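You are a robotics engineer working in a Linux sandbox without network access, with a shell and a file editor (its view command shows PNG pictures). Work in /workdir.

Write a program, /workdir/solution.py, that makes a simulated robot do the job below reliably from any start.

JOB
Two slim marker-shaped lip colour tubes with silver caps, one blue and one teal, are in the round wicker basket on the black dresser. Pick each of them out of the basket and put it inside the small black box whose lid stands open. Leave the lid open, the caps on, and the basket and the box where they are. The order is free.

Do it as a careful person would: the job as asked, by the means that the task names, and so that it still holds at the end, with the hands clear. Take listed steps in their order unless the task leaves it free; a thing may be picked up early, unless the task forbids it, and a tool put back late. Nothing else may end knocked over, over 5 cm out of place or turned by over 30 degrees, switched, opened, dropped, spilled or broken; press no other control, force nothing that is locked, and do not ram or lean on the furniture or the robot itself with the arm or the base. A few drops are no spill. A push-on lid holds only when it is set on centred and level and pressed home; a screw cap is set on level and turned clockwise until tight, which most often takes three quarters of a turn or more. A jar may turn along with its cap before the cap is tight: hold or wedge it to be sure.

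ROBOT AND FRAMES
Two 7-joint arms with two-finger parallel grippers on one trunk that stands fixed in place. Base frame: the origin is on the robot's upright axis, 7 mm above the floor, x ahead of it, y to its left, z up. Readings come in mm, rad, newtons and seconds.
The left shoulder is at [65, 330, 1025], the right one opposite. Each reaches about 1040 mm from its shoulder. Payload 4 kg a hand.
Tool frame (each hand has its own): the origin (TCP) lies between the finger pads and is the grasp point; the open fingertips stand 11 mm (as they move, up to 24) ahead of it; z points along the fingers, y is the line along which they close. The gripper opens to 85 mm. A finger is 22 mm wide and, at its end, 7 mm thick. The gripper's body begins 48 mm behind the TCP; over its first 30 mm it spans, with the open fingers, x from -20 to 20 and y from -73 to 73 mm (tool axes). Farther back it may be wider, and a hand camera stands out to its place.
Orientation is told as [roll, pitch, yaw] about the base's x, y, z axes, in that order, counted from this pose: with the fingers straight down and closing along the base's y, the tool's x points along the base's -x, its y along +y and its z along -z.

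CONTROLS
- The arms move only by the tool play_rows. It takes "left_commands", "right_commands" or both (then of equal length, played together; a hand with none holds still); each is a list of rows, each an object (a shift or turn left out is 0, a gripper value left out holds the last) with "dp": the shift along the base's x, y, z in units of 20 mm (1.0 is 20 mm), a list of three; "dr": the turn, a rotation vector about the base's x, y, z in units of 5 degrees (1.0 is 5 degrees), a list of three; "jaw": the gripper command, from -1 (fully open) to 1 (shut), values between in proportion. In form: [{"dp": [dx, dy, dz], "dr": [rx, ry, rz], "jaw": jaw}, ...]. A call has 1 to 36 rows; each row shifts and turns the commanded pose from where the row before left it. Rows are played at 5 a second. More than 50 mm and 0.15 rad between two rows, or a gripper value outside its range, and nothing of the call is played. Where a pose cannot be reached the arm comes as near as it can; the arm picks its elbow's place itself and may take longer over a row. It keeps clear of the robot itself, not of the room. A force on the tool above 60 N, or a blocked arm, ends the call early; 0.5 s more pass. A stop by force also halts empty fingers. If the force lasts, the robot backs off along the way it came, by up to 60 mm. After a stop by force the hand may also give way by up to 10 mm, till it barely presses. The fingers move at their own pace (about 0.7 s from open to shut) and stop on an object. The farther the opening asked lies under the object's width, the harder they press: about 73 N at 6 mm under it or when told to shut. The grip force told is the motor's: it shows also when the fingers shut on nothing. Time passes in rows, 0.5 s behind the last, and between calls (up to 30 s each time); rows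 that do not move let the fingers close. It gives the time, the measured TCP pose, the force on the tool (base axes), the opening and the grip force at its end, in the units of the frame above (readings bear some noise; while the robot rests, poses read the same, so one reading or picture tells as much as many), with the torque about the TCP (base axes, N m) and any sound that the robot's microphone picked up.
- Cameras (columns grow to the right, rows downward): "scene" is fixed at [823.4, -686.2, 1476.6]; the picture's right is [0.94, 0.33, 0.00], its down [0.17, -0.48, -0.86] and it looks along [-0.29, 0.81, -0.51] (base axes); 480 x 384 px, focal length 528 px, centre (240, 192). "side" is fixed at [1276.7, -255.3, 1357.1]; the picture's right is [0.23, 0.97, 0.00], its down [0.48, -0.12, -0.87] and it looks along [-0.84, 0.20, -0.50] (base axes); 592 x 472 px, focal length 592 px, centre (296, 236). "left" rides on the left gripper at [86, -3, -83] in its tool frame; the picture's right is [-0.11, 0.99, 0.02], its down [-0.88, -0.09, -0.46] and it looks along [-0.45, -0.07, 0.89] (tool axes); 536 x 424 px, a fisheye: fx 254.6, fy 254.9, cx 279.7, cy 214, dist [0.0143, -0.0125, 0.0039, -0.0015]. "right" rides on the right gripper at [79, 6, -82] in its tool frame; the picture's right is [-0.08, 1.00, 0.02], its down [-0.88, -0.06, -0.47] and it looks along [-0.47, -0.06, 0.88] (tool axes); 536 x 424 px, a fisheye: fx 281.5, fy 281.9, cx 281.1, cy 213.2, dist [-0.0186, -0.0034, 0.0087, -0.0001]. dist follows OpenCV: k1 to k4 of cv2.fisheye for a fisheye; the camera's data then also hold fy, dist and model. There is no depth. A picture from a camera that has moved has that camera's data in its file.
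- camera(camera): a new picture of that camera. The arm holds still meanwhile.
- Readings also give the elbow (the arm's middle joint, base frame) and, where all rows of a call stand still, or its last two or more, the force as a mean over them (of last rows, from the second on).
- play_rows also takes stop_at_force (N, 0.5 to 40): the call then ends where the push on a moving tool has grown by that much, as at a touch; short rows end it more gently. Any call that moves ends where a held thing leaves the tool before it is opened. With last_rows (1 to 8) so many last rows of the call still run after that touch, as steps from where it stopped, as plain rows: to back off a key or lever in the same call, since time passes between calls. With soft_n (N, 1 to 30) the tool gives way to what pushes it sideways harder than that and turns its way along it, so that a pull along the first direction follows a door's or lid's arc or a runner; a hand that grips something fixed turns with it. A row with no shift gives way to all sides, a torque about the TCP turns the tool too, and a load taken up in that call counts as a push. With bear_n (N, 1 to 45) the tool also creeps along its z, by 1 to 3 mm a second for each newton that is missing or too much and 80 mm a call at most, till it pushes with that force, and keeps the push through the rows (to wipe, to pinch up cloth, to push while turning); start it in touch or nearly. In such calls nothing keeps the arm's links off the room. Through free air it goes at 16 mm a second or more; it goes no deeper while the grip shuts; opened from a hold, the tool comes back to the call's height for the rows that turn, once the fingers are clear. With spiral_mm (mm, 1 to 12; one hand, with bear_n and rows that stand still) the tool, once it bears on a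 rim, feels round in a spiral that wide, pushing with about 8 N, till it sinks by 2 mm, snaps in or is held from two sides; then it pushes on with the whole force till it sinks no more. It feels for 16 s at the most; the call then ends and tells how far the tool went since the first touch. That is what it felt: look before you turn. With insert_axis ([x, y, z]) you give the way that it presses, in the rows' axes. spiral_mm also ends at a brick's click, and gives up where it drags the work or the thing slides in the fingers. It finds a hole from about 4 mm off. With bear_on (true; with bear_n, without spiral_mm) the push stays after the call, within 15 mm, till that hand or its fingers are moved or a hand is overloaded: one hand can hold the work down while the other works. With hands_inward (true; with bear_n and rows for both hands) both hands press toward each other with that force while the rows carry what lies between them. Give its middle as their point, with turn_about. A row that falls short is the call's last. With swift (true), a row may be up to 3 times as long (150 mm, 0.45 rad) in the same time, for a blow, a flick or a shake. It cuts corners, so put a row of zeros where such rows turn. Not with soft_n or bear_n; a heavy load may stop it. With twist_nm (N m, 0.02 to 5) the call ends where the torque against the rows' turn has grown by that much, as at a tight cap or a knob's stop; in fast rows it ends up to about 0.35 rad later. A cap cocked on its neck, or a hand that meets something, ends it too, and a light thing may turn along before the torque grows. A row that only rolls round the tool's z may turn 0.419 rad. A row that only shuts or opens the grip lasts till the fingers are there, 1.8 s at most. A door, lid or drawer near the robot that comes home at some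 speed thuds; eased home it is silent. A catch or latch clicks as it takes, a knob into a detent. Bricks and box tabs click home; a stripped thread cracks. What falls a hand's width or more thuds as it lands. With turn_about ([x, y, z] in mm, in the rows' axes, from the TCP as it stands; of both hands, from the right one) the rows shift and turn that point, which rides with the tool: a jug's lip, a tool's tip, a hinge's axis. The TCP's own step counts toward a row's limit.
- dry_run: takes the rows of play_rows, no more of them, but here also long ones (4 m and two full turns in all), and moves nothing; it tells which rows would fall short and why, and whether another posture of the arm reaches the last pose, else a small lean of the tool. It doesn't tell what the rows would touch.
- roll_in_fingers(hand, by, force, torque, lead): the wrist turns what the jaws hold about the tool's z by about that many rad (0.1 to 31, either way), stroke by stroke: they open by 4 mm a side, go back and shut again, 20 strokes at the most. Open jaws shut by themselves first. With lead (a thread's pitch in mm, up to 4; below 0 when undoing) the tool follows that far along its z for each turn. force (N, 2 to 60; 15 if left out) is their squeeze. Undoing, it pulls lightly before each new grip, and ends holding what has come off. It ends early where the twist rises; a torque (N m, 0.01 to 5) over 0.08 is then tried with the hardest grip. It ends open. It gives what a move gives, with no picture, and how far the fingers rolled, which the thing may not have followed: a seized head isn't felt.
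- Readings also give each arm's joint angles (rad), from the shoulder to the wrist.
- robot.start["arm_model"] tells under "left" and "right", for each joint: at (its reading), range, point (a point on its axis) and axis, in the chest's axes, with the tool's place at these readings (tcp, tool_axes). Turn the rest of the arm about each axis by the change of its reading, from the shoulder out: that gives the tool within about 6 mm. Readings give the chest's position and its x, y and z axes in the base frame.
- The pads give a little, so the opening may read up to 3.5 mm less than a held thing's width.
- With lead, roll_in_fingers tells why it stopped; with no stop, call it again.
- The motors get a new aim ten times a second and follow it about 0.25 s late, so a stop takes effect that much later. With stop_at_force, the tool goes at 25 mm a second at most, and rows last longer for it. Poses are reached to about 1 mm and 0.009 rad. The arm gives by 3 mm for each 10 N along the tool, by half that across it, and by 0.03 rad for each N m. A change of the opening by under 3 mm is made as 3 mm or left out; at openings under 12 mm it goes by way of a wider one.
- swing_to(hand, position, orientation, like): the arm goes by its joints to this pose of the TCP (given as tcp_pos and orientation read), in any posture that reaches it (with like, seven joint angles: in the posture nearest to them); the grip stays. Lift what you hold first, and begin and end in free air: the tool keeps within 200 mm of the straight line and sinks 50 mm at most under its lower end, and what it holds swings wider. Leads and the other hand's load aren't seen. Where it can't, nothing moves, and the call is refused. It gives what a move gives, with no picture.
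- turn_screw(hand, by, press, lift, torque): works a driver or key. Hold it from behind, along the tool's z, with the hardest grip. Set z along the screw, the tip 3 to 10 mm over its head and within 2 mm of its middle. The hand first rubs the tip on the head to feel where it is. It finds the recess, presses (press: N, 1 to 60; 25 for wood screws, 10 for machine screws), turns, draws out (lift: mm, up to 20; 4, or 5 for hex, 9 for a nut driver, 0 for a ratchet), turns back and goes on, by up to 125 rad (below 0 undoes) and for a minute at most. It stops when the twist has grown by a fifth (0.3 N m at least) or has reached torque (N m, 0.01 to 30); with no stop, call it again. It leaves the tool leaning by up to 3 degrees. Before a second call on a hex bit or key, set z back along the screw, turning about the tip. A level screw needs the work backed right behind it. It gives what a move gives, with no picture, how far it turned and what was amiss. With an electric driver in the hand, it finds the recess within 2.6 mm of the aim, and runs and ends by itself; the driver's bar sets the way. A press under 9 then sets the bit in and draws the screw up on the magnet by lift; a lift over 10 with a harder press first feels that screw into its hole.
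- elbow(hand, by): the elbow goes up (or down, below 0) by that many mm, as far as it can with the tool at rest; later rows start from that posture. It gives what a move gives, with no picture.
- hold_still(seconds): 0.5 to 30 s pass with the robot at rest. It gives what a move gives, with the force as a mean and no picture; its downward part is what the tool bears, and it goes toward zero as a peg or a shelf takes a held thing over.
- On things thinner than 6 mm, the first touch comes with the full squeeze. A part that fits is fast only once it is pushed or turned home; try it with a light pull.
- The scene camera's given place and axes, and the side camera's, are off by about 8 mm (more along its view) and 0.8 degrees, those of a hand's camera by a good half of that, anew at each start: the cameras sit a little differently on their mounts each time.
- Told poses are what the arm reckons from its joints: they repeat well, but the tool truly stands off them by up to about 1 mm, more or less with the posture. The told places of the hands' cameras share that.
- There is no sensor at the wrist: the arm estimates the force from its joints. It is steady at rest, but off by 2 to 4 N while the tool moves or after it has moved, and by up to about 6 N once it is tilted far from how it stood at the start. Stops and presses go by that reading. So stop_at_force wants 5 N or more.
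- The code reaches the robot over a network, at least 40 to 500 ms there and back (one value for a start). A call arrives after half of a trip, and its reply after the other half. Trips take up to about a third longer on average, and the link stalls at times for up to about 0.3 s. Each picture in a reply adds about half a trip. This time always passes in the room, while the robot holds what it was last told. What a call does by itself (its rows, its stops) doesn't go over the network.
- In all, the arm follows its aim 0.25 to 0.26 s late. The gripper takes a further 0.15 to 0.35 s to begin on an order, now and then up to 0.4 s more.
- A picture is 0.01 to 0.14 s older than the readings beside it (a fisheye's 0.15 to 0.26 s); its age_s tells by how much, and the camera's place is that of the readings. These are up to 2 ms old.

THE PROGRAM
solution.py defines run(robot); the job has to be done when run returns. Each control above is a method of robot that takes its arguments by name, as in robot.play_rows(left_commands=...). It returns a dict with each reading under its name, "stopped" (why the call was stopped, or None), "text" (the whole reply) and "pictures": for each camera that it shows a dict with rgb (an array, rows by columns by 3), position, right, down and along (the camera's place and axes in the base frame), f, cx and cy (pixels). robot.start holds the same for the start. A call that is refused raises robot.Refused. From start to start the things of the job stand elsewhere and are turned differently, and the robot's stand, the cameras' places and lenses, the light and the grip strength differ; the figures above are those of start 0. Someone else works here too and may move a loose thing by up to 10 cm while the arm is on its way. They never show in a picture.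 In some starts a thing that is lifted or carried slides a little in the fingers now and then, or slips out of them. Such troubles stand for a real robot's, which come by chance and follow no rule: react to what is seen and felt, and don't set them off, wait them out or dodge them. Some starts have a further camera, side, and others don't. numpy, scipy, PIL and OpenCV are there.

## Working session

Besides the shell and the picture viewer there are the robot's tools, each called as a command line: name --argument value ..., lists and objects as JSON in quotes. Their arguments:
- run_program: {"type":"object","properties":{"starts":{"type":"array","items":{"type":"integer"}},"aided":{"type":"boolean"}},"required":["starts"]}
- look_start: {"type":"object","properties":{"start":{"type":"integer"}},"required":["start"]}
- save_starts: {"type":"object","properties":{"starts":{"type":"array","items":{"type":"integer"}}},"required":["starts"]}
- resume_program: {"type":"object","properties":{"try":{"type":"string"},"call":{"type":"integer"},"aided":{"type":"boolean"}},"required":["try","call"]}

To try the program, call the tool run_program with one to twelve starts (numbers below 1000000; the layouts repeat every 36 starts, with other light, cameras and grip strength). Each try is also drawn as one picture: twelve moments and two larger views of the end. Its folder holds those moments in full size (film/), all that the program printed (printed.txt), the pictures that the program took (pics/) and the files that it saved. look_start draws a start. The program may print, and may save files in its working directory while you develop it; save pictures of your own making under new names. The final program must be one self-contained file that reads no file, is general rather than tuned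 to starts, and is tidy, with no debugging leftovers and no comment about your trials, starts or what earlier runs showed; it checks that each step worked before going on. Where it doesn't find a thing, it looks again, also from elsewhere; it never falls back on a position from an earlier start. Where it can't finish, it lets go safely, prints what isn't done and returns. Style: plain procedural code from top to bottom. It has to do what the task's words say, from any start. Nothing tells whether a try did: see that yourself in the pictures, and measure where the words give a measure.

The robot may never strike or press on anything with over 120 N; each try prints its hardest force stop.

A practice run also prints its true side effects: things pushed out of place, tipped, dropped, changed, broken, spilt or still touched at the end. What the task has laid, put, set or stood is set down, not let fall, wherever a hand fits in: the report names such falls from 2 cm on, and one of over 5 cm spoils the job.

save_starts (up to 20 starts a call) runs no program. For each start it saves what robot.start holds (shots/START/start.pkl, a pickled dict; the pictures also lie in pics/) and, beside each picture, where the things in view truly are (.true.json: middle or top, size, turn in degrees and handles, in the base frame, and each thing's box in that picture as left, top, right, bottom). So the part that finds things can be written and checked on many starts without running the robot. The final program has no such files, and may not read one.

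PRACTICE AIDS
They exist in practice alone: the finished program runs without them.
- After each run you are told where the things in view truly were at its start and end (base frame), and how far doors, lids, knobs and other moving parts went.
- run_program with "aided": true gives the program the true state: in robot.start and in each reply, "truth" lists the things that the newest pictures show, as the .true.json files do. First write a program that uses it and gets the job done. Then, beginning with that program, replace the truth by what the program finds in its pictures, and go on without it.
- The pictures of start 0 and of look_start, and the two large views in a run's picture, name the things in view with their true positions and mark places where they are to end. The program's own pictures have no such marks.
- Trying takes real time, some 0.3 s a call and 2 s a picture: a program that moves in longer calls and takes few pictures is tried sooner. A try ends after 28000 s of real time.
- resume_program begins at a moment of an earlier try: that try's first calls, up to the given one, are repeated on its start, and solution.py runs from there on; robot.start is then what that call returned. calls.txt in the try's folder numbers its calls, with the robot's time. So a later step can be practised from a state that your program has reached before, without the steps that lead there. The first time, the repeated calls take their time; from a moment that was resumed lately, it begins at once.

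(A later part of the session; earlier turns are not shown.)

run_program --starts '[1033,1010,1011]' --aided true

```text
start 1033: the program ran to its end; ended at 234 s after 132 calls; force stops 0; side effects: none; picture: runs/015_start1033/film.png
truly, at the start (base frame, mm): lip gloss middle [676.0, 171.0, 911.0], turned -52.0 degrees; bangle box top [870.0, -98.0, 874.0], turned 130.0 degrees; lip gloss middle [707.0, 132.0, 911.0], turned -52.0 degrees; pedestal fan head middle [539.0, 398.0, 1177.0], turned to 0.2 degrees (shut 0.0, open -22.0); pedestal fan blades middle [539.0, 404.0, 1178.0], turned to -0.0 degrees (shut 0.0, open 360.0); lip gloss cap middle [676.0, 171.0, 956.0], turned -52.0 degrees; pedestal fan neck middle [541.0, 534.0, 1060.0], turned to 0.0 degrees (shut 0.0, open -75.0); lip gloss cap middle [707.0, 132.0, 956.0], turned -52.0 degrees; wicker basket middle [691.0, 151.0, 918.0], turned -52.0 degrees; pedestal fan speed switch middle [514.0, 503.0, 890.0], slid to 0.0 (shut 0.0, open 60.0); bangle box lid middle [813.0, -147.0, 961.0], turned to 110.0 degrees (shut 0.0, open 110.0)
truly, at the end (base frame, mm): lip gloss middle [885.0, -119.0, 910.0], turned -60.0 degrees; bangle box top [870.0, -98.0, 874.0], turned 130.0 degrees; lip gloss middle [867.0, -71.0, 910.0], turned -78.0 degrees; bangle box lid middle [813.0, -147.0, 961.0], turned to 110.0 degrees (shut 0.0, open 110.0); lip gloss cap middle [885.0, -119.0, 955.0], turned -60.0 degrees; lip gloss cap middle [867.0, -71.0, 955.0], turned -78.0 degrees; bangle box middle [870.0, -98.0, 898.0], turned 130.0 degrees; talc bottle cap middle [985.0, -27.0, 991.0], turned -53.0 degrees; cold cream jar lid middle [1006.0, -151.0, 923.0], turned -41.0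 degrees; talc bottle middle [985.0, -27.0, 931.0], turned -53.0 degrees; cold cream jar middle [1006.0, -151.0, 898.0], turned -41.0 degrees; lashes box middle [993.0, -253.0, 900.0], turned -28.0 degrees; perfume bottle cap middle [1076.0, -50.0, 990.0], turned -46.0 degrees; face wash tube middle [966.0, 65.0, 963.0], turned -39.0 degrees; perfume bottle cap middle [1103.0, -100.0, 986.0], turned -44.0 degrees; hair spray can cap middle [1115.0, -192.0, 1015.0], turned -47.0 degrees
truly, parts that move: pedestal fan head turns from 0 (shut) to -22 (open) degrees: 0.2 at the start, 0.2 to 0.2 on the way, 0.2 at the end; pedestal fan blades turns from 0 (shut) to 360 (open) degrees: -0 at the start, -0 to -0 on the way, -0 at the end; pedestal fan neck turns from 0 (shut) to -75 (open) degrees: 0 at the start, 0 to 0 on the way, 0 at the end; pedestal fan speed switch slides from 0 (shut) to 60 (open) mm: 0 at the start, 0 to 0 on the way, 0 at the end; bangle box lid turns from 0 (shut) to 110 (open) degrees: 110 at the start, 110 to 110 on the way, 110 at the end; body mist pump slides from 0 (shut) to 5 (open) mm: -0 at the start, -0 to -0 on the way, -0 at the end
Done: both tubes are inside the box.

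start 1010: the program ran to its end; ended at 244 s after 134 calls; force stops 0; side effects: none; picture: runs/015_start1010/film.png
truly, at the start (base frame, mm): lip gloss middle [515.0, -395.0, 920.0], turned -101.0 degrees; bangle box top [517.0, -615.0, 883.0], turned 179.0 degrees; lip gloss middle [506.0, -444.0, 920.0], turned -101.0 degrees; lip gloss cap middle [506.0, -444.0, 964.0], turned -101.0 degrees; lip gloss cap middle [515.0, -395.0, 964.0], turned -101.0 degrees; wicker basket middle [510.0, -420.0, 926.0], turned -101.0 degrees; pedestal fan head middle [583.0, -145.0, 1185.0], turned to 0.2 degrees (shut 0.0, open -22.0); pedestal fan blades middle [588.0, -142.0, 1187.0], turned to -0.0 degrees (shut 0.0, open 360.0); bangle box lid middle [516.0, -682.0, 975.0], turned to 98.2 degrees (shut 0.0, open 110.0); bangle box middle [517.0, -615.0, 906.0], turned 179.0 degrees; make-up pouch middle [679.0, -532.0, 954.0]; face wash tube middle [633.0, -647.0, 971.0], turned -113.0 degrees; hair serum bottle cap middle [704.0, -657.0, 1050.0], turned -98.0 degrees
truly, at the end (base frame, mm): lip gloss middle [540.0, -617.0, 919.0], turned 162.0 degrees; bangle box top [517.0, -615.0, 883.0], turned 179.0 degrees; lip gloss middle [493.0, -598.0, 919.0], turned -108.0 degrees; lip gloss cap middle [493.0, -598.0, 963.0], turned -108.0 degrees; bangle box lid middle [516.0, -682.0, 975.0], turned to 98.3 degrees (shut 0.0, open 110.0); lip gloss cap middle [540.0, -617.0, 963.0], turned 162.0 degrees; bangle box middle [517.0, -615.0, 906.0], turned 179.0 degrees; talc bottle cap middle [597.0, -762.0, 1000.0], turned -99.0 degrees; face wash tube middle [633.0, -647.0, 971.0], turned -113.0 degrees; talc bottle middle [597.0, -762.0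, 940.0], turned -99.0 degrees; hair serum bottle cap middle [704.0, -657.0, 1050.0], turned -98.0 degrees; wicker basket middle [510.0, -420.0, 926.0], turned -101.0 degrees; face wash tube cap middle [633.0, -647.0, 889.0], turned -113.0 degrees; make-up pouch middle [679.0, -532.0, 954.0]; hair serum bottle middle [704.0, -657.0, 965.0], turned -98.0 degrees; body lotion bottle cap middle [697.0, -742.0, 992.0], turned -95.0 degrees
truly, parts that move: pedestal fan head turns from 0 (shut) to -22 (open) degrees: 0.2 at the start, 0.2 to 0.2 on the way, 0.2 at the end; pedestal fan blades turns from 0 (shut) to 360 (open) degrees: -0 at the start, -0 to -0 on the way, -0 at the end; bangle box lid turns from 0 (shut) to 110 (open) degrees: 98.2 at the start, 98.2 to 98.3 on the way, 98.3 at the end; body mist pump slides from 0 (shut) to 5 (open) mm: -0 at the start, -0 to -0 on the way, -0 at the end; pedestal fan speed switch slides from 0 (shut) to 60 (open) mm: 0 at the start, 0 to 0 on the way, 0 at the end; pedestal fan neck turns from 0 (shut) to -75 (open) degrees: 0 at the start, 0 to 0 on the way, 0 at the end
Done: both tubes are inside the box.

start 1011: the program ran to its end; ended at 289 s after 135 calls; force stops 0; side effects: none; picture: runs/015_start1011/film.png
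truly, at the start (base frame, mm): lip gloss middle [703.0, 166.0, 902.0], turned -39.0 degrees; bangle box top [905.0, -70.0, 865.0], turned 58.0 degrees; lip gloss middle [742.0, 135.0, 902.0], turned -39.0 degrees; pedestal fan head middle [562.0, 385.0, 1168.0], turned to 0.2 degrees (shut 0.0, open -22.0); pedestal fan blades middle [562.0, 391.0, 1170.0], turned to -0.0 degrees (shut 0.0, open 360.0); pedestal fan neck middle [556.0, 521.0, 1051.0], turned to 0.0 degrees (shut 0.0, open -75.0)
truly, at the end (base frame, mm): lip gloss middle [940.0, -57.0, 901.0], turned -34.0 degrees; bangle box top [905.0, -70.0, 865.0], turned 58.0 degrees; lip gloss middle [906.0, -100.0, 901.0], turned -10.0 degrees; lip gloss cap middle [906.0, -100.0, 946.0], turned -10.0 degrees; bangle box lid middle [847.0, -34.0, 957.0], turned to 99.9 degrees (shut 0.0, open 110.0); lip gloss cap middle [940.0, -57.0, 946.0], turned -34.0 degrees; bangle box middle [905.0, -70.0, 889.0], turned 58.0 degrees; talc bottle cap middle [1035.0, -10.0, 982.0], turned -50.0 degrees; cold cream jar lid middle [1065.0, -132.0, 914.0], turned -38.0 degrees; talc bottle middle [1035.0, -10.0, 923.0], turned -50.0 degrees; cold cream jar middle [1065.0, -132.0, 889.0], turned -38.0 degrees; face wash tube middle [1011.0, 81.0, 954.0], turned -36.0 degrees; lashes box middle [1058.0, -235.0, 891.0], turned -25.0 degrees; make-up pouch middle [922.0, 115.0, 937.0]; perfume bottle cap middle [1128.0, -27.0, 981.0], turned -42.0 degrees; perfume bottle cap middle [1157.0, -75.0, 977.0], turned -41.0 degrees
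truly, parts that move: pedestal fan head turns from 0 (shut) to -22 (open) degrees: 0.2 at the start, 0.2 to 0.2 on the way, 0.2 at the end; pedestal fan blades turns from 0 (shut) to 360 (open) degrees: -0 at the start, -0 to -0 on the way, -0 at the end; pedestal fan neck turns from 0 (shut) to -75 (open) degrees: 0 at the start, 0 to 0 on the way, 0 at the end; bangle box lid turns from 0 (shut) to 110 (open) degrees: 99.8 at the start, 99.8 to 99.9 on the way, 99.9 at the end; body mist pump slides from 0 (shut) to 5 (open) mm: -0 at the start, -0 to -0 on the way, -0 at the end; pedestal fan speed switch slides from 0 (shut) to 60 (open) mm: 0 at the start, 0 to 0 on the way, 0 at the end
Done: both tubes are inside the box.
```

run_program --starts '[1033,1010,1011]' --aided false

```text
start 1033: the program ran to its end; ended at 232 s after 132 calls; force stops 0; side effects: none; picture: runs/016_start1033/film.png
truly, at the start (base frame, mm): lip gloss middle [676.0, 171.0, 911.0], turned -52.0 degrees; bangle box top [870.0, -98.0, 874.0], turned 130.0 degrees; lip gloss middle [707.0, 132.0, 911.0], turned -52.0 degrees; pedestal fan head middle [539.0, 398.0, 1177.0], turned to 0.2 degrees (shut 0.0, open -22.0); pedestal fan blades middle [539.0, 404.0, 1178.0], turned to -0.0 degrees (shut 0.0, open 360.0); lip gloss cap middle [676.0, 171.0, 956.0], turned -52.0 degrees; pedestal fan neck middle [541.0, 534.0, 1060.0], turned to 0.0 degrees (shut 0.0, open -75.0); lip gloss cap middle [707.0, 132.0, 956.0], turned -52.0 degrees; wicker basket middle [691.0, 151.0, 918.0], turned -52.0 degrees; pedestal fan speed switch middle [514.0, 503.0, 890.0], slid to 0.0 (shut 0.0, open 60.0); bangle box lid middle [813.0, -147.0, 961.0], turned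 to 110.0 degrees (shut 0.0, open 110.0)
truly, at the end (base frame, mm): lip gloss middle [884.0, -118.0, 910.0], turned -60.0 degrees; bangle box top [870.0, -98.0, 874.0], turned 130.0 degrees; lip gloss middle [866.0, -71.0, 910.0], turned -78.0 degrees; bangle box lid middle [813.0, -147.0, 961.0], turned to 110.0 degrees (shut 0.0, open 110.0); lip gloss cap middle [884.0, -118.0, 955.0], turned -60.0 degrees; lip gloss cap middle [866.0, -71.0, 955.0], turned -78.0 degrees; bangle box middle [870.0, -98.0, 898.0], turned 130.0 degrees; talc bottle cap middle [985.0, -27.0, 991.0], turned -53.0 degrees; cold cream jar lid middle [1006.0, -151.0, 923.0], turned -41.0 degrees; talc bottle middle [985.0, -27.0, 931.0], turned -53.0 degrees; cold cream jar middle [1006.0, -151.0, 898.0], turned -41.0 degrees; lashes box middle [993.0, -253.0, 900.0], turned -28.0 degrees; perfume bottle cap middle [1076.0, -50.0, 990.0], turned -46.0 degrees; face wash tube middle [966.0, 65.0, 963.0], turned -39.0 degrees; perfume bottle cap middle [1103.0, -100.0, 986.0], turned -44.0 degrees; hair spray can cap middle [1115.0, -192.0, 1015.0], turned -47.0 degrees
truly, parts that move: pedestal fan head turns from 0 (shut) to -22 (open) degrees: 0.2 at the start, 0.2 to 0.2 on the way, 0.2 at the end; pedestal fan blades turns from 0 (shut) to 360 (open) degrees: -0 at the start, -0 to -0 on the way, -0 at the end; pedestal fan neck turns from 0 (shut) to -75 (open) degrees: 0 at the start, 0 to 0 on the way, 0 at the end; pedestal fan speed switch slides from 0 (shut) to 60 (open) mm: 0 at the start, 0 to 0 on the way, 0 at the end; bangle box lid turns from 0 (shut) to 110 (open) degrees: 110 at the start, 110 to 110 on the way, 110 at the end; body mist pump slides from 0 (shut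) to 5 (open) mm: -0 at the start, -0 to -0 on the way, -0 at the end
Done: both tubes are inside the box.

start 1010: the program ran to its end; ended at 245 s after 134 calls; force stops 0; side effects: none; picture: runs/016_start1010/film.png
truly, at the start (base frame, mm): lip gloss middle [515.0, -395.0, 920.0], turned -101.0 degrees; bangle box top [517.0, -615.0, 883.0], turned 179.0 degrees; lip gloss middle [506.0, -444.0, 920.0], turned -101.0 degrees; lip gloss cap middle [506.0, -444.0, 964.0], turned -101.0 degrees; lip gloss cap middle [515.0, -395.0, 964.0], turned -101.0 degrees; wicker basket middle [510.0, -420.0, 926.0], turned -101.0 degrees; pedestal fan head middle [583.0, -145.0, 1185.0], turned to 0.2 degrees (shut 0.0, open -22.0); pedestal fan blades middle [588.0, -142.0, 1187.0], turned to -0.0 degrees (shut 0.0, open 360.0); bangle box lid middle [516.0, -682.0, 975.0], turned to 98.2 degrees (shut 0.0, open 110.0); bangle box middle [517.0, -615.0, 906.0], turned 179.0 degrees; make-up pouch middle [679.0, -532.0, 954.0]; face wash tube middle [633.0, -647.0, 971.0], turned -113.0 degrees; hair serum bottle cap middle [704.0, -657.0, 1050.0], turned -98.0 degrees
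truly, at the end (base frame, mm): lip gloss middle [541.0, -616.0, 919.0], turned 162.0 degrees; bangle box top [517.0, -615.0, 883.0], turned 179.0 degrees; lip gloss middle [493.0, -599.0, 919.0], turned -113.0 degrees; lip gloss cap middle [493.0, -599.0, 963.0], turned -113.0 degrees; bangle box lid middle [516.0, -682.0, 975.0], turned to 98.3 degrees (shut 0.0, open 110.0); lip gloss cap middle [541.0, -616.0, 963.0], turned 162.0 degrees; bangle box middle [517.0, -615.0, 906.0], turned 179.0 degrees; talc bottle cap middle [597.0, -762.0, 1000.0], turned -99.0 degrees; face wash tube middle [633.0, -647.0, 971.0], turned -113.0 degrees; talc bottle middle [597.0, -762.0, 940.0], turned -99.0 degrees; hair serum bottle cap middle [704.0, -657.0, 1050.0], turned -98.0 degrees; wicker basket middle [510.0, -420.0, 926.0], turned -101.0 degrees; face wash tube cap middle [633.0, -647.0, 889.0], turned -113.0 degrees; make-up pouch middle [679.0, -532.0, 954.0]; hair serum bottle middle [704.0, -657.0, 965.0], turned -98.0 degrees; body lotion bottle cap middle [697.0, -742.0, 992.0], turned -95.0 degrees
truly, parts that move: pedestal fan head turns from 0 (shut) to -22 (open) degrees: 0.2 at the start, 0.2 to 0.2 on the way, 0.2 at the end; pedestal fan blades turns from 0 (shut) to 360 (open) degrees: -0 at the start, -0 to -0 on the way, -0 at the end; bangle box lid turns from 0 (shut) to 110 (open) degrees: 98.2 at the start, 98.2 to 98.3 on the way, 98.3 at the end; body mist pump slides from 0 (shut) to 5 (open) mm: -0 at the start, -0 to -0 on the way, -0 at the end; pedestal fan speed switch slides from 0 (shut) to 60 (open) mm: 0 at the start, 0 to 0 on the way, 0 at the end; pedestal fan neck turns from 0 (shut) to -75 (open) degrees: 0 at the start, 0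 to 0 on the way, 0 at the end
Done: both tubes are inside the box.

start 1011: the program ran to its end; ended at 284 s after 134 calls; force stops 0; side effects: none; picture: runs/016_start1011/film.png
truly, at the start (base frame, mm): lip gloss middle [703.0, 166.0, 902.0], turned -39.0 degrees; bangle box top [905.0, -70.0, 865.0], turned 58.0 degrees; lip gloss middle [742.0, 135.0, 902.0], turned -39.0 degrees; pedestal fan head middle [562.0, 385.0, 1168.0], turned to 0.2 degrees (shut 0.0, open -22.0); pedestal fan blades middle [562.0, 391.0, 1170.0], turned to -0.0 degrees (shut 0.0, open 360.0); pedestal fan neck middle [556.0, 521.0, 1051.0], turned to 0.0 degrees (shut 0.0, open -75.0)
truly, at the end (base frame, mm): lip gloss middle [940.0, -57.0, 901.0], turned -34.0 degrees; bangle box top [905.0, -70.0, 865.0], turned 58.0 degrees; lip gloss middle [906.0, -100.0, 901.0], turned -10.0 degrees; lip gloss cap middle [906.0, -100.0, 946.0], turned -10.0 degrees; bangle box lid middle [847.0, -34.0, 957.0], turned to 99.9 degrees (shut 0.0, open 110.0); lip gloss cap middle [940.0, -57.0, 946.0], turned -34.0 degrees; bangle box middle [905.0, -70.0, 889.0], turned 58.0 degrees; talc bottle cap middle [1035.0, -10.0, 982.0], turned -50.0 degrees; cold cream jar lid middle [1065.0, -132.0, 914.0], turned -38.0 degrees; talc bottle middle [1035.0, -10.0, 923.0], turned -50.0 degrees; cold cream jar middle [1065.0, -132.0, 889.0], turned -38.0 degrees; face wash tube middle [1011.0, 81.0, 954.0], turned -36.0 degrees; lashes box middle [1058.0, -235.0, 891.0], turned -25.0 degrees; make-up pouch middle [922.0, 115.0, 937.0]; perfume bottle cap middle [1128.0, -27.0, 981.0], turned -42.0 degrees; perfume bottle cap middle [1157.0, -75.0, 977.0],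 turned -41.0 degrees
truly, parts that move: pedestal fan head turns from 0 (shut) to -22 (open) degrees: 0.2 at the start, 0.2 to 0.2 on the way, 0.2 at the end; pedestal fan blades turns from 0 (shut) to 360 (open) degrees: -0 at the start, -0 to -0 on the way, -0 at the end; pedestal fan neck turns from 0 (shut) to -75 (open) degrees: 0 at the start, 0 to 0 on the way, 0 at the end; bangle box lid turns from 0 (shut) to 110 (open) degrees: 99.8 at the start, 99.8 to 99.9 on the way, 99.9 at the end; body mist pump slides from 0 (shut) to 5 (open) mm: -0 at the start, -0 to -0 on the way, -0 at the end; pedestal fan speed switch slides from 0 (shut) to 60 (open) mm: 0 at the start, 0 to 0 on the way, 0 at the end
Done: both tubes are inside the box.
```

```bash
cd /workdir && cat devsrc.py; diff solution_v2.txt solution.py | head -60; paste runs/014_start1033/calls.txt runs/016_start1033/calls.txt | sed -n 40,135p | cut -c1-150
```

```text
import glob
def source(debug=True):
    s=''.join(open(f).read() for f in sorted(glob.glob('/workdir/src/*.py')))
    if debug:
        for a,b in (('return box if value','return dict(box, score=value) if value'),('return tube if value > 1.15','return dict(tube, score=value) if value > 1.15'),('+ shift) if value > least','+ shift, score=value) if value > least')):
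            assert s.count(a)==1,a; s=s.replace(a,b)
    return s
444c444
<     return box if value > 1.15 else None
---
>     return dict(box, score=value) if value > 1.15 else None
549c549
<     return tube if value > 1.15 else None
---
>     return dict(tube, score=value) if value > 1.15 else None
559c559
<     return dict(tube, foot=tube["foot"] + shift) if value > least else None
---
>     return dict(tube, foot=tube["foot"] + shift, score=value) if value > least else None
1210a1211,1259
> 
> _HOOKED=['calibrate','fit_box','fit_basket','fit_tube','plan_grasp','best_place','follow_tube','box_seems_moved','remeasure_box']
> 
> 
> # ---- development hooks
> import pickle as _pickle, time as _time, traceback as _tb, sys as _sys
> _LOG = []; _TXT = []; _T = {}
> def _f(x):
>     if isinstance(x, dict): return '{' + ' '.join(f'{k}={_f(v)}' for k, v in x.items() if k != 'rgb') + '}'
>     if isinstance(x, np.ndarray) and x.shape == (3, 3):
>         z = x[:, 2]; return f'<az{np.degrees(np.arctan2(z[1], z[0])):.0f} t{np.degrees(np.arccos(-z[2])):.0f}>'
>     if isinstance(x, (list, tuple, np.ndarray)): return '[' + ' '.join(_f(v) for v in x) + ']'
>     if isinstance(x, (float, np.floating)): return f'{x:.2f}' if abs(x) < 3 else f'{x:.1f}'
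>     return str(x)
> class _Proxy:
>     def __init__(s, r): s.r = r; s.start = r.start; s.Refused = r.Refused; s.last = r.start; s.n = 0
>     def __getattr__(s, name):
>         def call(**kw):
>             who = '/'.join(f.name for f in _tb.extract_stack()[-7:-1] if f.name not in ('w', 'run', '<listcomp>', '<module>', 'do_job'))
>             try: r = getattr(s.r, name)(**kw)
>             except s.Refused as e: _TXT.append(f'REFUSED {name} {who} {e}'); raise
>             s.n += 1
>             if name == 'camera':
>                 p = dict(r['pictures'][kw['camera']]); p['rgb'] = cv2.imencode('.png', p['rgb'])[1]
>                 R = Rotation.from_euler('xyz', s.last['right_orientation']).as_matrix() @ FINGERS_DOWN
>                 tr = [t for t in r.get('truth', []) if t['name'] in ('lip gloss', 'lip gloss cap', 'wicker basket', 'bangle box', 'bangle box lid')]
>                 _LOG.append(dict(n=s.n, tag=who, cam=kw['camera'], pic=p, pose=(np.array(s.last['right_tcp_pos']), R), opening=s.last['right_opening'], truth=tr))
>                 _TXT.append(f'{s.n} PIC#{len(_LOG) - 1} {kw["camera"]} {who} ' + ' '.join(f"{t['name'][-5:]}{_f([int(v) for v in t.get('centre', t.get('top'))])}t{t.get('tilt')}" for t in tr if t['name'] in ('lip gloss', 'bangle box', 'wicker basket')))
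>             else:
>                 s.last = r; R = Rotation.from_euler('xyz', r['right_orientation']).as_matrix() @ FINGERS_DOWN
>                 _TXT.append(f'{s.n} {r["time_s"]:.0f}s {name} {who} {_f(r["right_tcp_pos"])}{_f(R)} o{r["right_opening"]} g{r["right_gripper_force"]} F{_f(r["right_wrist_force"])} q{_f(r["right_joint angles"])} {(r["stopped"] or "")[:90]}')
>             return r
>         return call
> def _wrap(name):
>     fn = globals()[name]
>     def w(*a, **k):
>         t = _time.time(); r = fn(*a, **k)
>         _TXT.append(f'   = {name} {" ".join(x for x in a if isinstance(x, str))} {_f(r)} ({_time.time() - t:.1f}s)')
>         _RES.append((name, len(_LOG), [x for x in a if isinstance(x, str)], _pickle.loads(_pickle.dumps(r))))
>         return r
>     globals()[name] = w
> _RES = []
> for _n in _HOOKED: _wrap(_n)
> _run = run
> def run(robot):
>     try: _run(_Proxy(robot))
>     except Exception: print(_tb.format_exc()[-600:]); _TXT.append(_tb.format_exc())
40 71.0 s swing_to	40 69.1 s swing_to
41 73.2 s swing_to	41 71.4 s swing_to
42 74.4 s hold_still	42 72.5 s hold_still
43 74.5 s camera	43 72.6 s camera
44 76.5 s swing_to	44 74.7 s swing_to
45 78.7 s swing_to	45 76.8 s swing_to
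46 80.9 s swing_to	46 78.9 s swing_to
47 82.1 s hold_still	47 80.1 s hold_still
48 82.2 s camera	48 80.2 s camera
49 84.6 s swing_to	49 82.6 s swing_to
50 87.3 s swing_to	50 85.3 s swing_to
51 90.2 s swing_to	51 88.2 s swing_to
52 91.3 s hold_still	52 89.4 s hold_still
53 91.4 s camera	53 89.5 s camera
54 102.7 s swing_to	54 99.8 s swing_to
55 104.8 s swing_to	55 102.0 s swing_to
56 106.9 s swing_to	56 104.1 s swing_to
57 108.2 s hold_still	57 105.2 s hold_still
58 109.7 s play_rows	58 106.8 s play_rows
59 112.7 s play_rows	59 109.8 s play_rows
60 112.8 s camera	60 109.9 s camera
61 116.1 s play_rows	61 113.3 s play_rows
62 116.2 s camera	62 113.4 s camera
63 118.6 s play_rows	63 115.8 s play_rows
64 121.6 s play_rows	64 118.8 s play_rows
65 124.6 s play_rows	65 121.8 s play_rows
66 124.7 s camera	66 121.9 s camera
67 127.4 s play_rows	67 124.6 s play_rows
68 127.5 s camera	68 124.6 s camera
69 129.2 s play_rows	69 126.5 s play_rows
70 129.3 s camera	70 126.6 s camera
71 132.6 s play_rows	71 130.0 s play_rows
72 135.4 s play_rows	72 132.7 s play_rows
73 137.0 s play_rows	73 133.9 s play_rows
74 138.8 s play_rows	74 135.7 s play_rows
75 140.2 s play_rows	75 137.1 s play_rows
76 141.8 s play_rows	76 138.7 s play_rows
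77 143.6 s swing_to	77 140.5 s swing_to
78 145.7 s swing_to	78 142.6 s swing_to
79 147.8 s swing_to	79 144.6 s swing_to
80 149.0 s hold_still	80 145.9 s hold_still
81 149.1 s camera	81 146.0 s camera
82 151.8 s swing_to	82 148.7 s swing_to
83 154.4 s swing_to	83 151.3 s swing_to
84 156.5 s swing_to	84 153.4 s swing_to
85 157.7 s hold_still	85 154.6 s hold_still
86 157.8 s camera	86 154.7 s camera
87 160.2 s swing_to	87 157.1 s swing_to
88 162.0 s swing_to	88 158.9 s swing_to
89 163.2 s hold_still	89 160.1 s hold_still
90 163.3 s camera	90 160.2 s camera
91 165.3 s swing_to	91 162.2 s swing_to
92 167.4 s swing_to	92 164.3 s swing_to
93 169.5 s swing_to	93 166.4 s swing_to
94 170.7 s hold_still	94 167.6 s hold_still
95 170.8 s camera	95 167.7 s camera
96 173.3 s swing_to	96 170.2 s swing_to
97 175.9 s swing_to	97 172.9 s swing_to
98 178.8 s swing_to	98 175.7 s swing_to
99 179.9 s hold_still	99 176.9 s hold_still
100 180.1 s camera	100 177.0 s camera
101 185.4 s swing_to	101 182.2 s swing_to
102 187.6 s swing_to	102 184.4 s swing_to
103 189.6 s swing_to	103 186.4 s swing_to
104 190.7 s hold_still	104 187.6 s hold_still
105 192.3 s play_rows	105 189.0 s play_rows
106 195.5 s play_rows	106 192.3 s play_rows
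107 195.6 s camera	107 192.4 s camera
108 198.9 s play_rows	108 195.8 s play_rows
109 199.0 s camera	109 195.8 s camera
110 200.3 s play_rows	110 197.4 s play_rows
111 201.9 s play_rows	111 199.6 s play_rows
112 203.6 s play_rows	112 202.0 s play_rows
113 205.6 s swing_to	113 202.1 s camera
114 207.5 s swing_to	114 204.3 s play_rows
115 208.7 s hold_still	115 204.4 s camera
116 208.8 s camera	116 206.1 s play_rows
117 211.4 s swing_to	117 206.2 s camera
118 214.2 s swing_to	118 209.7 s play_rows
119 216.3 s swing_to	119 212.2 s play_rows
120 217.5 s hold_still	120 213.5 s play_rows
121 217.6 s camera	121 215.3 s play_rows
122 224.2 s swing_to	122 216.8 s play_rows
123 225.8 s swing_to	123 218.4 s play_rows
124 227.1 s hold_still	124 220.2 s swing_to
125 227.2 s camera	125 222.0 s swing_to
126 229.4 s swing_to	126 223.2 s hold_still
127 231.9 s swing_to	127 223.3 s camera
128 233.1 s hold_still	128 226.2 s swing_to
129 233.2 s camera	129 228.8 s swing_to
130 235.5 s swing_to	130 231.1 s swing_to
131 237.9 s swing_to	131 232.3 s hold_still
132 240.6 s swing_to	132 232.4 s camera
133 243.0 s swing_to	
134 244.2 s hold_still	
135 244.3 s camera	
```

```bash
cd /workdir && grep -l "left the tool\|slipped" runs/*/printed.txt; ls runs | wc -l; grep -h "grip/set_opening" runs/016_*/log.txt | sed -E 's/ q\[[^]]*\]//' | cut -c1-160
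```

```text
runs/005_start4/printed.txt
runs/007_start104/printed.txt
runs/007_start97/printed.txt
runs/010_start119/printed.txt
runs/010_start122/printed.txt
runs/011_start111/printed.txt
runs/011_start133/printed.txt
runs/011_start141/printed.txt
runs/012_start134/printed.txt
runs/014_start1008/printed.txt
runs/014_start1009/printed.txt
runs/014_start1011/printed.txt
runs/014_start1033/printed.txt
runs/014_start1041/printed.txt
80
62 116s play_rows transfer/pick/grip/set_opening [516.4 -394.4 971.2]<az55 t21> o17.2 g16.8 F[0.40 2.30 0.80] 
111 206s play_rows transfer/pick/grip/set_opening [505.6 -444.6 972.6]<az-25 t24> o17.6 g16.7 F[0.00 1.50 0.70] 
64 142s play_rows transfer/pick/grip/set_opening [694.2 156.3 967.2]<az48 t57> o18.5 g17.0 F[-0.80 0.90 -0.40] 
110 236s play_rows transfer/pick/grip/set_opening [732.1 130.4 962.1]<az24 t51> o17.5 g16.4 F[-0.50 -0.70 -0.90] 
63 116s play_rows transfer/pick/grip/set_opening [671.5 167.8 976.8]<az36 t33> o18.4 g19.4 F[-4.3 1.50 -2.50] 
110 197s play_rows transfer/pick/grip/set_opening [702.5 128.5 972.5]<az29 t33> o18.0 g17.2 F[-4.5 1.30 -1.10] 
```

```bash
cd /workdir && cat > solution.py <<'E'
import numpy as np
def show(tag, r):
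    print(tag, r["time_s"], r["right_tcp_pos"], "o", r["right_opening"], "g", r["right_gripper_force"], r["right_wrist_force"], r.get("stopped"))
def tr(robot):
    r = robot.camera(camera="right")
    print([(t["name"], t.get("centre"), t.get("tilt")) for t in r.get("truth", []) if t["name"].startswith("lip gloss")])
def run(robot):
    show("start", robot.start)
    r = robot.play_rows(right_commands=[{"dp": [0, 0, 1.0]}] * 5 + [{"dp": [0, 0, 0]}] * 2)
    show("lift", r); print(r["text"][-500:])
    tr(robot)
E
ls runs/014_start1033/pics | tr '\n' ' '
```

```text
000_left.json 000_left.png 000_right.json 000_right.png 000_scene.json 000_scene.png 000_side.json 000_side.png 008_right.json 008_right.png 016_right.json 016_right.png 017_scene.json 017_scene.png 018_side.json 018_side.png 026_right.json 026_right.png 031_right.json 031_right.png 035_right.json 035_right.png 042_right.json 042_right.png 045_right.json 045_right.png 053_right.json 053_right.png 060_right.json 060_right.png 066_right.json 066_right.png 075_right.json 075_right.png 078_right.json 078_right.png 083_right.json 083_right.png 085_right.json 085_right.png 087_right.json 087_right.png 101_right.json 101_right.png 107_right.json 107_right.png 111_right.json 111_right.png 117_right.json 117_right.png 123_right.json 123_right.png 132_right.json 132_right.png 134_right.json 134_right.png 142_right.json 142_right.png 147_right.json 147_right.png 152_right.json 152_right.png 156_right.json 156_right.png 163_right.json 163_right.png 171_right.json 171_right.png 173_right.json 173_right.png 182_right.json 182_right.png 188_right.json 188_right.png 192_right.json 192_right.png 197_right.json 197_right.png 203_right.json 203_right.png 211_right.json 211_right.png 213_right.json 213_right.png 221_right.json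 221_right.png 226_right.json 226_right.png 231_right.json 231_right.png 236_right.json 236_right.png 242_right.json 242_right.png 248_right.json 248_right.png 251_right.json 251_right.png 259_right.json 259_right.png 264_right.json 264_right.png 269_right.json 269_right.png 273_right.json 273_right.png 279_right.json 279_right.png 286_right.json 286_right.png 288_right.json 288_right.png 293_right.json 293_right.png 295_right.json 295_right.png 298_right.json 298_right.png 308_right.json 308_right.png 314_right.json 314_right.png 
```

resume_program --try "014_start1033" --call 110 --aided true

```text
start 1033: the program ran to its end; ended at 202 s after 2 calls; force stops 0; side effects: none; picture: runs/017_start1033/film.png
truly, at the start (base frame, mm): lip gloss middle [676.0, 171.0, 911.0], turned -52.0 degrees; bangle box top [870.0, -98.0, 874.0], turned 130.0 degrees; lip gloss middle [707.0, 132.0, 911.0], turned -52.0 degrees; pedestal fan head middle [539.0, 398.0, 1177.0], turned to 0.2 degrees (shut 0.0, open -22.0); pedestal fan blades middle [539.0, 404.0, 1178.0], turned to -0.0 degrees (shut 0.0, open 360.0); lip gloss cap middle [676.0, 171.0, 956.0], turned -52.0 degrees; pedestal fan neck middle [541.0, 534.0, 1060.0], turned to 0.0 degrees (shut 0.0, open -75.0); lip gloss cap middle [707.0, 132.0, 956.0], turned -52.0 degrees; wicker basket middle [691.0, 151.0, 918.0], turned -52.0 degrees; pedestal fan speed switch middle [514.0, 503.0, 890.0], slid to 0.0 (shut 0.0, open 60.0); bangle box lid middle [813.0, -147.0, 961.0], turned to 110.0 degrees (shut 0.0, open 110.0)
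truly, at the end (base frame, mm): lip gloss middle [885.0, -118.0, 910.0], turned -60.0 degrees; bangle box top [870.0, -98.0, 874.0], turned 130.0 degrees; lip gloss middle [716.0, 112.0, 910.0], turned -40.0 degrees; lip gloss cap middle [725.0, 91.0, 949.0], turned -40.0 degrees; wicker basket middle [691.0, 151.0, 918.0], turned -52.0 degrees; make-up pouch middle [871.0, 200.0, 945.0]; hair serum bottle cap middle [955.0, 151.0, 1042.0], turned -89.0 degrees; hair serum bottle middle [955.0, 151.0, 957.0], turned -89.0 degrees; body mist bottle middle [945.0, 283.0, 1076.0], turned -48.0 degrees; face wash tube middle [966.0, 65.0, 963.0], turned -39.0 degrees; body mist bottle middle [987.0, 240.0, 1075.0], turned -38.0 degrees; body mist pump middle [945.0, 283.0, 1179.0], slid to -0.0 (shut 0.0, open 5.0); bangle box lid middle [813.0, -147.0, 961.0], turned to 110.0 degrees (shut 0.0, open 110.0); lip gloss cap middle [885.0, -118.0, 955.0], turned -60.0 degrees; face wash tube cap middle [966.0, 65.0, 880.0], turned -39.0 degrees; body mist pump middle [987.0, 240.0, 1178.0], slid to -0.0 (shut 0.0, open 5.0)
truly, parts that move: pedestal fan head turns from 0 (shut) to -22 (open) degrees: 0.2 at the start, 0.2 to 0.2 on the way, 0.2 at the end; pedestal fan blades turns from 0 (shut) to 360 (open) degrees: -0 at the start, -0 to -0 on the way, -0 at the end; pedestal fan neck turns from 0 (shut) to -75 (open) degrees: 0 at the start, 0 to 0 on the way, 0 at the end; pedestal fan speed switch slides from 0 (shut) to 60 (open) mm: 0 at the start, 0 to 0 on the way, 0 at the end; bangle box lid turns from 0 (shut) to 110 (open) degrees: 110 at the start, 110 to 110 on the way, 110 at the end; body mist pump slides from 0 (shut) to 5 (open) mm: -0 at the start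, -0 to -0 on the way, -0 at the end
start 200.3 [702.3, 128.0, 973.9] o 18.0 g 17.1 [-3.8, 1.2, -1.2] None
lift 201.8 [702.0, 128.5, 1057.2] o 14.8 g 0.1 [-2.9, 1.6, -1.3] stopped in row 5 (right hand): the held thing left the tool; the commanded pose is now the measured one
616]
right_wrist_force: [-2.9, 1.6, -1.3]
right_torque: [-0.26, -0.56, -0.17]
right_opening: 14.8
right_gripper_force: 0.1
right_joint angles: [0.641, 0.819, -0.007, 0.737, 0.082, 1.016, -0.141]
right_elbow: [310.2, -151.0, 1312.0]
right joints allow a turn about the tool's z of: [3.142, -3.491]
chest position: [0.1, -0.1, 1024.7]
chest axes: [[1.0, 0.0, 0.0], [0.0, 1.0, 0.0], [0.0, 0.0, 1.0]]
stopped in row 5 (right hand): the held thing left the tool; the commanded pose is now the measured one
[('lip gloss', [885.0, -118.0, 910.0], 0), ('lip gloss', [716.0, 112.0, 910.0], 30), ('lip gloss cap', [725.0, 91.0, 949.0], 30), ('lip gloss cap', [885.0, -118.0, 955.0], 0)]
```

```bash
cd /workdir && cat > solution.py <<'E'
import numpy as np
def show(tag, r):
    print(tag, r["time_s"], r["right_tcp_pos"], "o", r["right_opening"], "g", r["right_gripper_force"], r["right_wrist_force"], r.get("stopped"))
def tr(robot):
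    r = robot.camera(camera="right")
    print([(t["name"], t.get("centre"), t.get("tilt")) for t in r.get("truth", []) if t["name"].startswith("lip gloss")])
def run(robot):
    r = robot.play_rows(right_commands=[{"jaw": 1 - 2 * 12 / 85}]); show("grip", r)
    r = robot.play_rows(right_commands=[{"dp": [0, 0, 1.0]}] * 5 + [{"dp": [0, 0, 0]}] * 2)
    show("lift", r)
    tr(robot)
E
```

```text
(no output)
```

resume_program --try "014_start1033" --call 109 --aided true

```text
start 1033: the program ran to its end; ended at 203 s after 3 calls; force stops 0; side effects: none; picture: runs/018_start1033/film.png
truly, at the start (base frame, mm): lip gloss middle [676.0, 171.0, 911.0], turned -52.0 degrees; bangle box top [870.0, -98.0, 874.0], turned 130.0 degrees; lip gloss middle [707.0, 132.0, 911.0], turned -52.0 degrees; pedestal fan head middle [539.0, 398.0, 1177.0], turned to 0.2 degrees (shut 0.0, open -22.0); pedestal fan blades middle [539.0, 404.0, 1178.0], turned to -0.0 degrees (shut 0.0, open 360.0); lip gloss cap middle [676.0, 171.0, 956.0], turned -52.0 degrees; pedestal fan neck middle [541.0, 534.0, 1060.0], turned to 0.0 degrees (shut 0.0, open -75.0); lip gloss cap middle [707.0, 132.0, 956.0], turned -52.0 degrees; wicker basket middle [691.0, 151.0, 918.0], turned -52.0 degrees; pedestal fan speed switch middle [514.0, 503.0, 890.0], slid to 0.0 (shut 0.0, open 60.0); bangle box lid middle [813.0, -147.0, 961.0], turned to 110.0 degrees (shut 0.0, open 110.0)
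truly, at the end (base frame, mm): lip gloss middle [885.0, -118.0, 910.0], turned -60.0 degrees; bangle box top [870.0, -98.0, 874.0], turned 130.0 degrees; lip gloss middle [705.0, 158.0, 895.0], turned -17.0 degrees; wicker basket middle [691.0, 152.0, 918.0], turned -52.0 degrees; lip gloss cap middle [701.0, 200.0, 910.0], turned -17.0 degrees; make-up pouch middle [871.0, 200.0, 945.0]; hair serum bottle cap middle [955.0, 151.0, 1042.0], turned -89.0 degrees; hair serum bottle middle [955.0, 151.0, 957.0], turned -89.0 degrees; body mist bottle middle [945.0, 283.0, 1076.0], turned -48.0 degrees; face wash tube middle [966.0, 65.0, 963.0], turned -39.0 degrees; body mist bottle middle [987.0, 240.0, 1075.0], turned -38.0 degrees; body mist pump middle [945.0, 283.0, 1179.0], slid to -0.0 (shut 0.0, open 5.0); bangle box lid middle [813.0, -147.0, 961.0], turned to 110.0 degrees (shut 0.0, open 110.0); body mist pump middle [987.0, 240.0, 1178.0], slid to -0.0 (shut 0.0, open 5.0); lip gloss cap middle [885.0, -118.0, 955.0], turned -60.0 degrees; pedestal fan head middle [539.0, 398.0, 1177.0], turned to 0.2 degrees (shut 0.0, open -22.0)
truly, parts that move: pedestal fan head turns from 0 (shut) to -22 (open) degrees: 0.2 at the start, 0.2 to 0.2 on the way, 0.2 at the end; pedestal fan blades turns from 0 (shut) to 360 (open) degrees: -0 at the start, -0 to -0 on the way, -0 at the end; pedestal fan neck turns from 0 (shut) to -75 (open) degrees: 0 at the start, 0 to 0 on the way, 0 at the end; pedestal fan speed switch slides from 0 (shut) to 60 (open) mm: 0 at the start, 0 to 0 on the way, 0 at the end; bangle box lid turns from 0 (shut) to 110 (open) degrees: 110 at the start, 110 to 110 on the way, 110 at the end; body mist pump slides from 0 (shut) to 5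 (open) mm: -0 at the start, -0 to -0 on the way, -0 at the end
grip 200.9 [702.4, 128.0, 973.8] o 18.0 g 39.1 [-3.9, 1.3, -1.3] None
lift 202.6 [702.4, 127.9, 1072.6] o 11.6 g 0.0 [-4.0, 1.6, -2.6] stopped in row 7 (right hand): the held thing left the tool; the commanded pose is now the measured one
[('lip gloss', [885.0, -118.0, 910.0], 0), ('lip gloss', [713.0, 163.0, 903.0], 54), ('lip gloss cap', [718.0, 199.0, 929.0], 54), ('lip gloss cap', [885.0, -118.0, 955.0], 0)]
```

```bash
cd /workdir && cp solution_v2.txt solution.py && md5sum solution.py && tail -45 runs/014_start1041/calls.txt | tr '\n' ';'
```

```text
a083dd6e483d7b4aee38b9f3218b5576  solution.py
201 408.0 s swing_to;202 410.4 s swing_to;203 411.7 s hold_still;204 411.9 s camera;205 426.0 s swing_to;206 428.4 s swing_to;207 431.5 s swing_to;208 434.0 s swing_to;209 436.8 s swing_to;210 439.2 s swing_to;211 440.6 s hold_still;212 442.3 s play_rows;213 448.1 s play_rows;214 448.2 s camera;215 451.4 s play_rows;216 451.6 s camera;217 454.2 s play_rows;218 455.4 s play_rows;219 456.7 s play_rows;220 459.7 s play_rows;221 462.3 s swing_to;222 464.8 s swing_to;223 467.4 s swing_to;224 470.2 s swing_to;225 471.5 s hold_still;226 471.6 s camera;227 474.6 s play_rows;228 474.8 s camera;229 476.8 s play_rows;230 477.0 s camera;231 480.6 s play_rows;232 483.3 s play_rows;233 484.6 s play_rows;234 486.5 s play_rows;235 488.3 s play_rows;236 490.0 s play_rows;237 491.8 s swing_to;238 493.8 s swing_to;239 495.1 s hold_still;240 495.3 s camera;241 498.1 s swing_to;242 500.8 s swing_to;243 503.1 s swing_to;244 504.4 s hold_still;245 504.6 s camera;
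```

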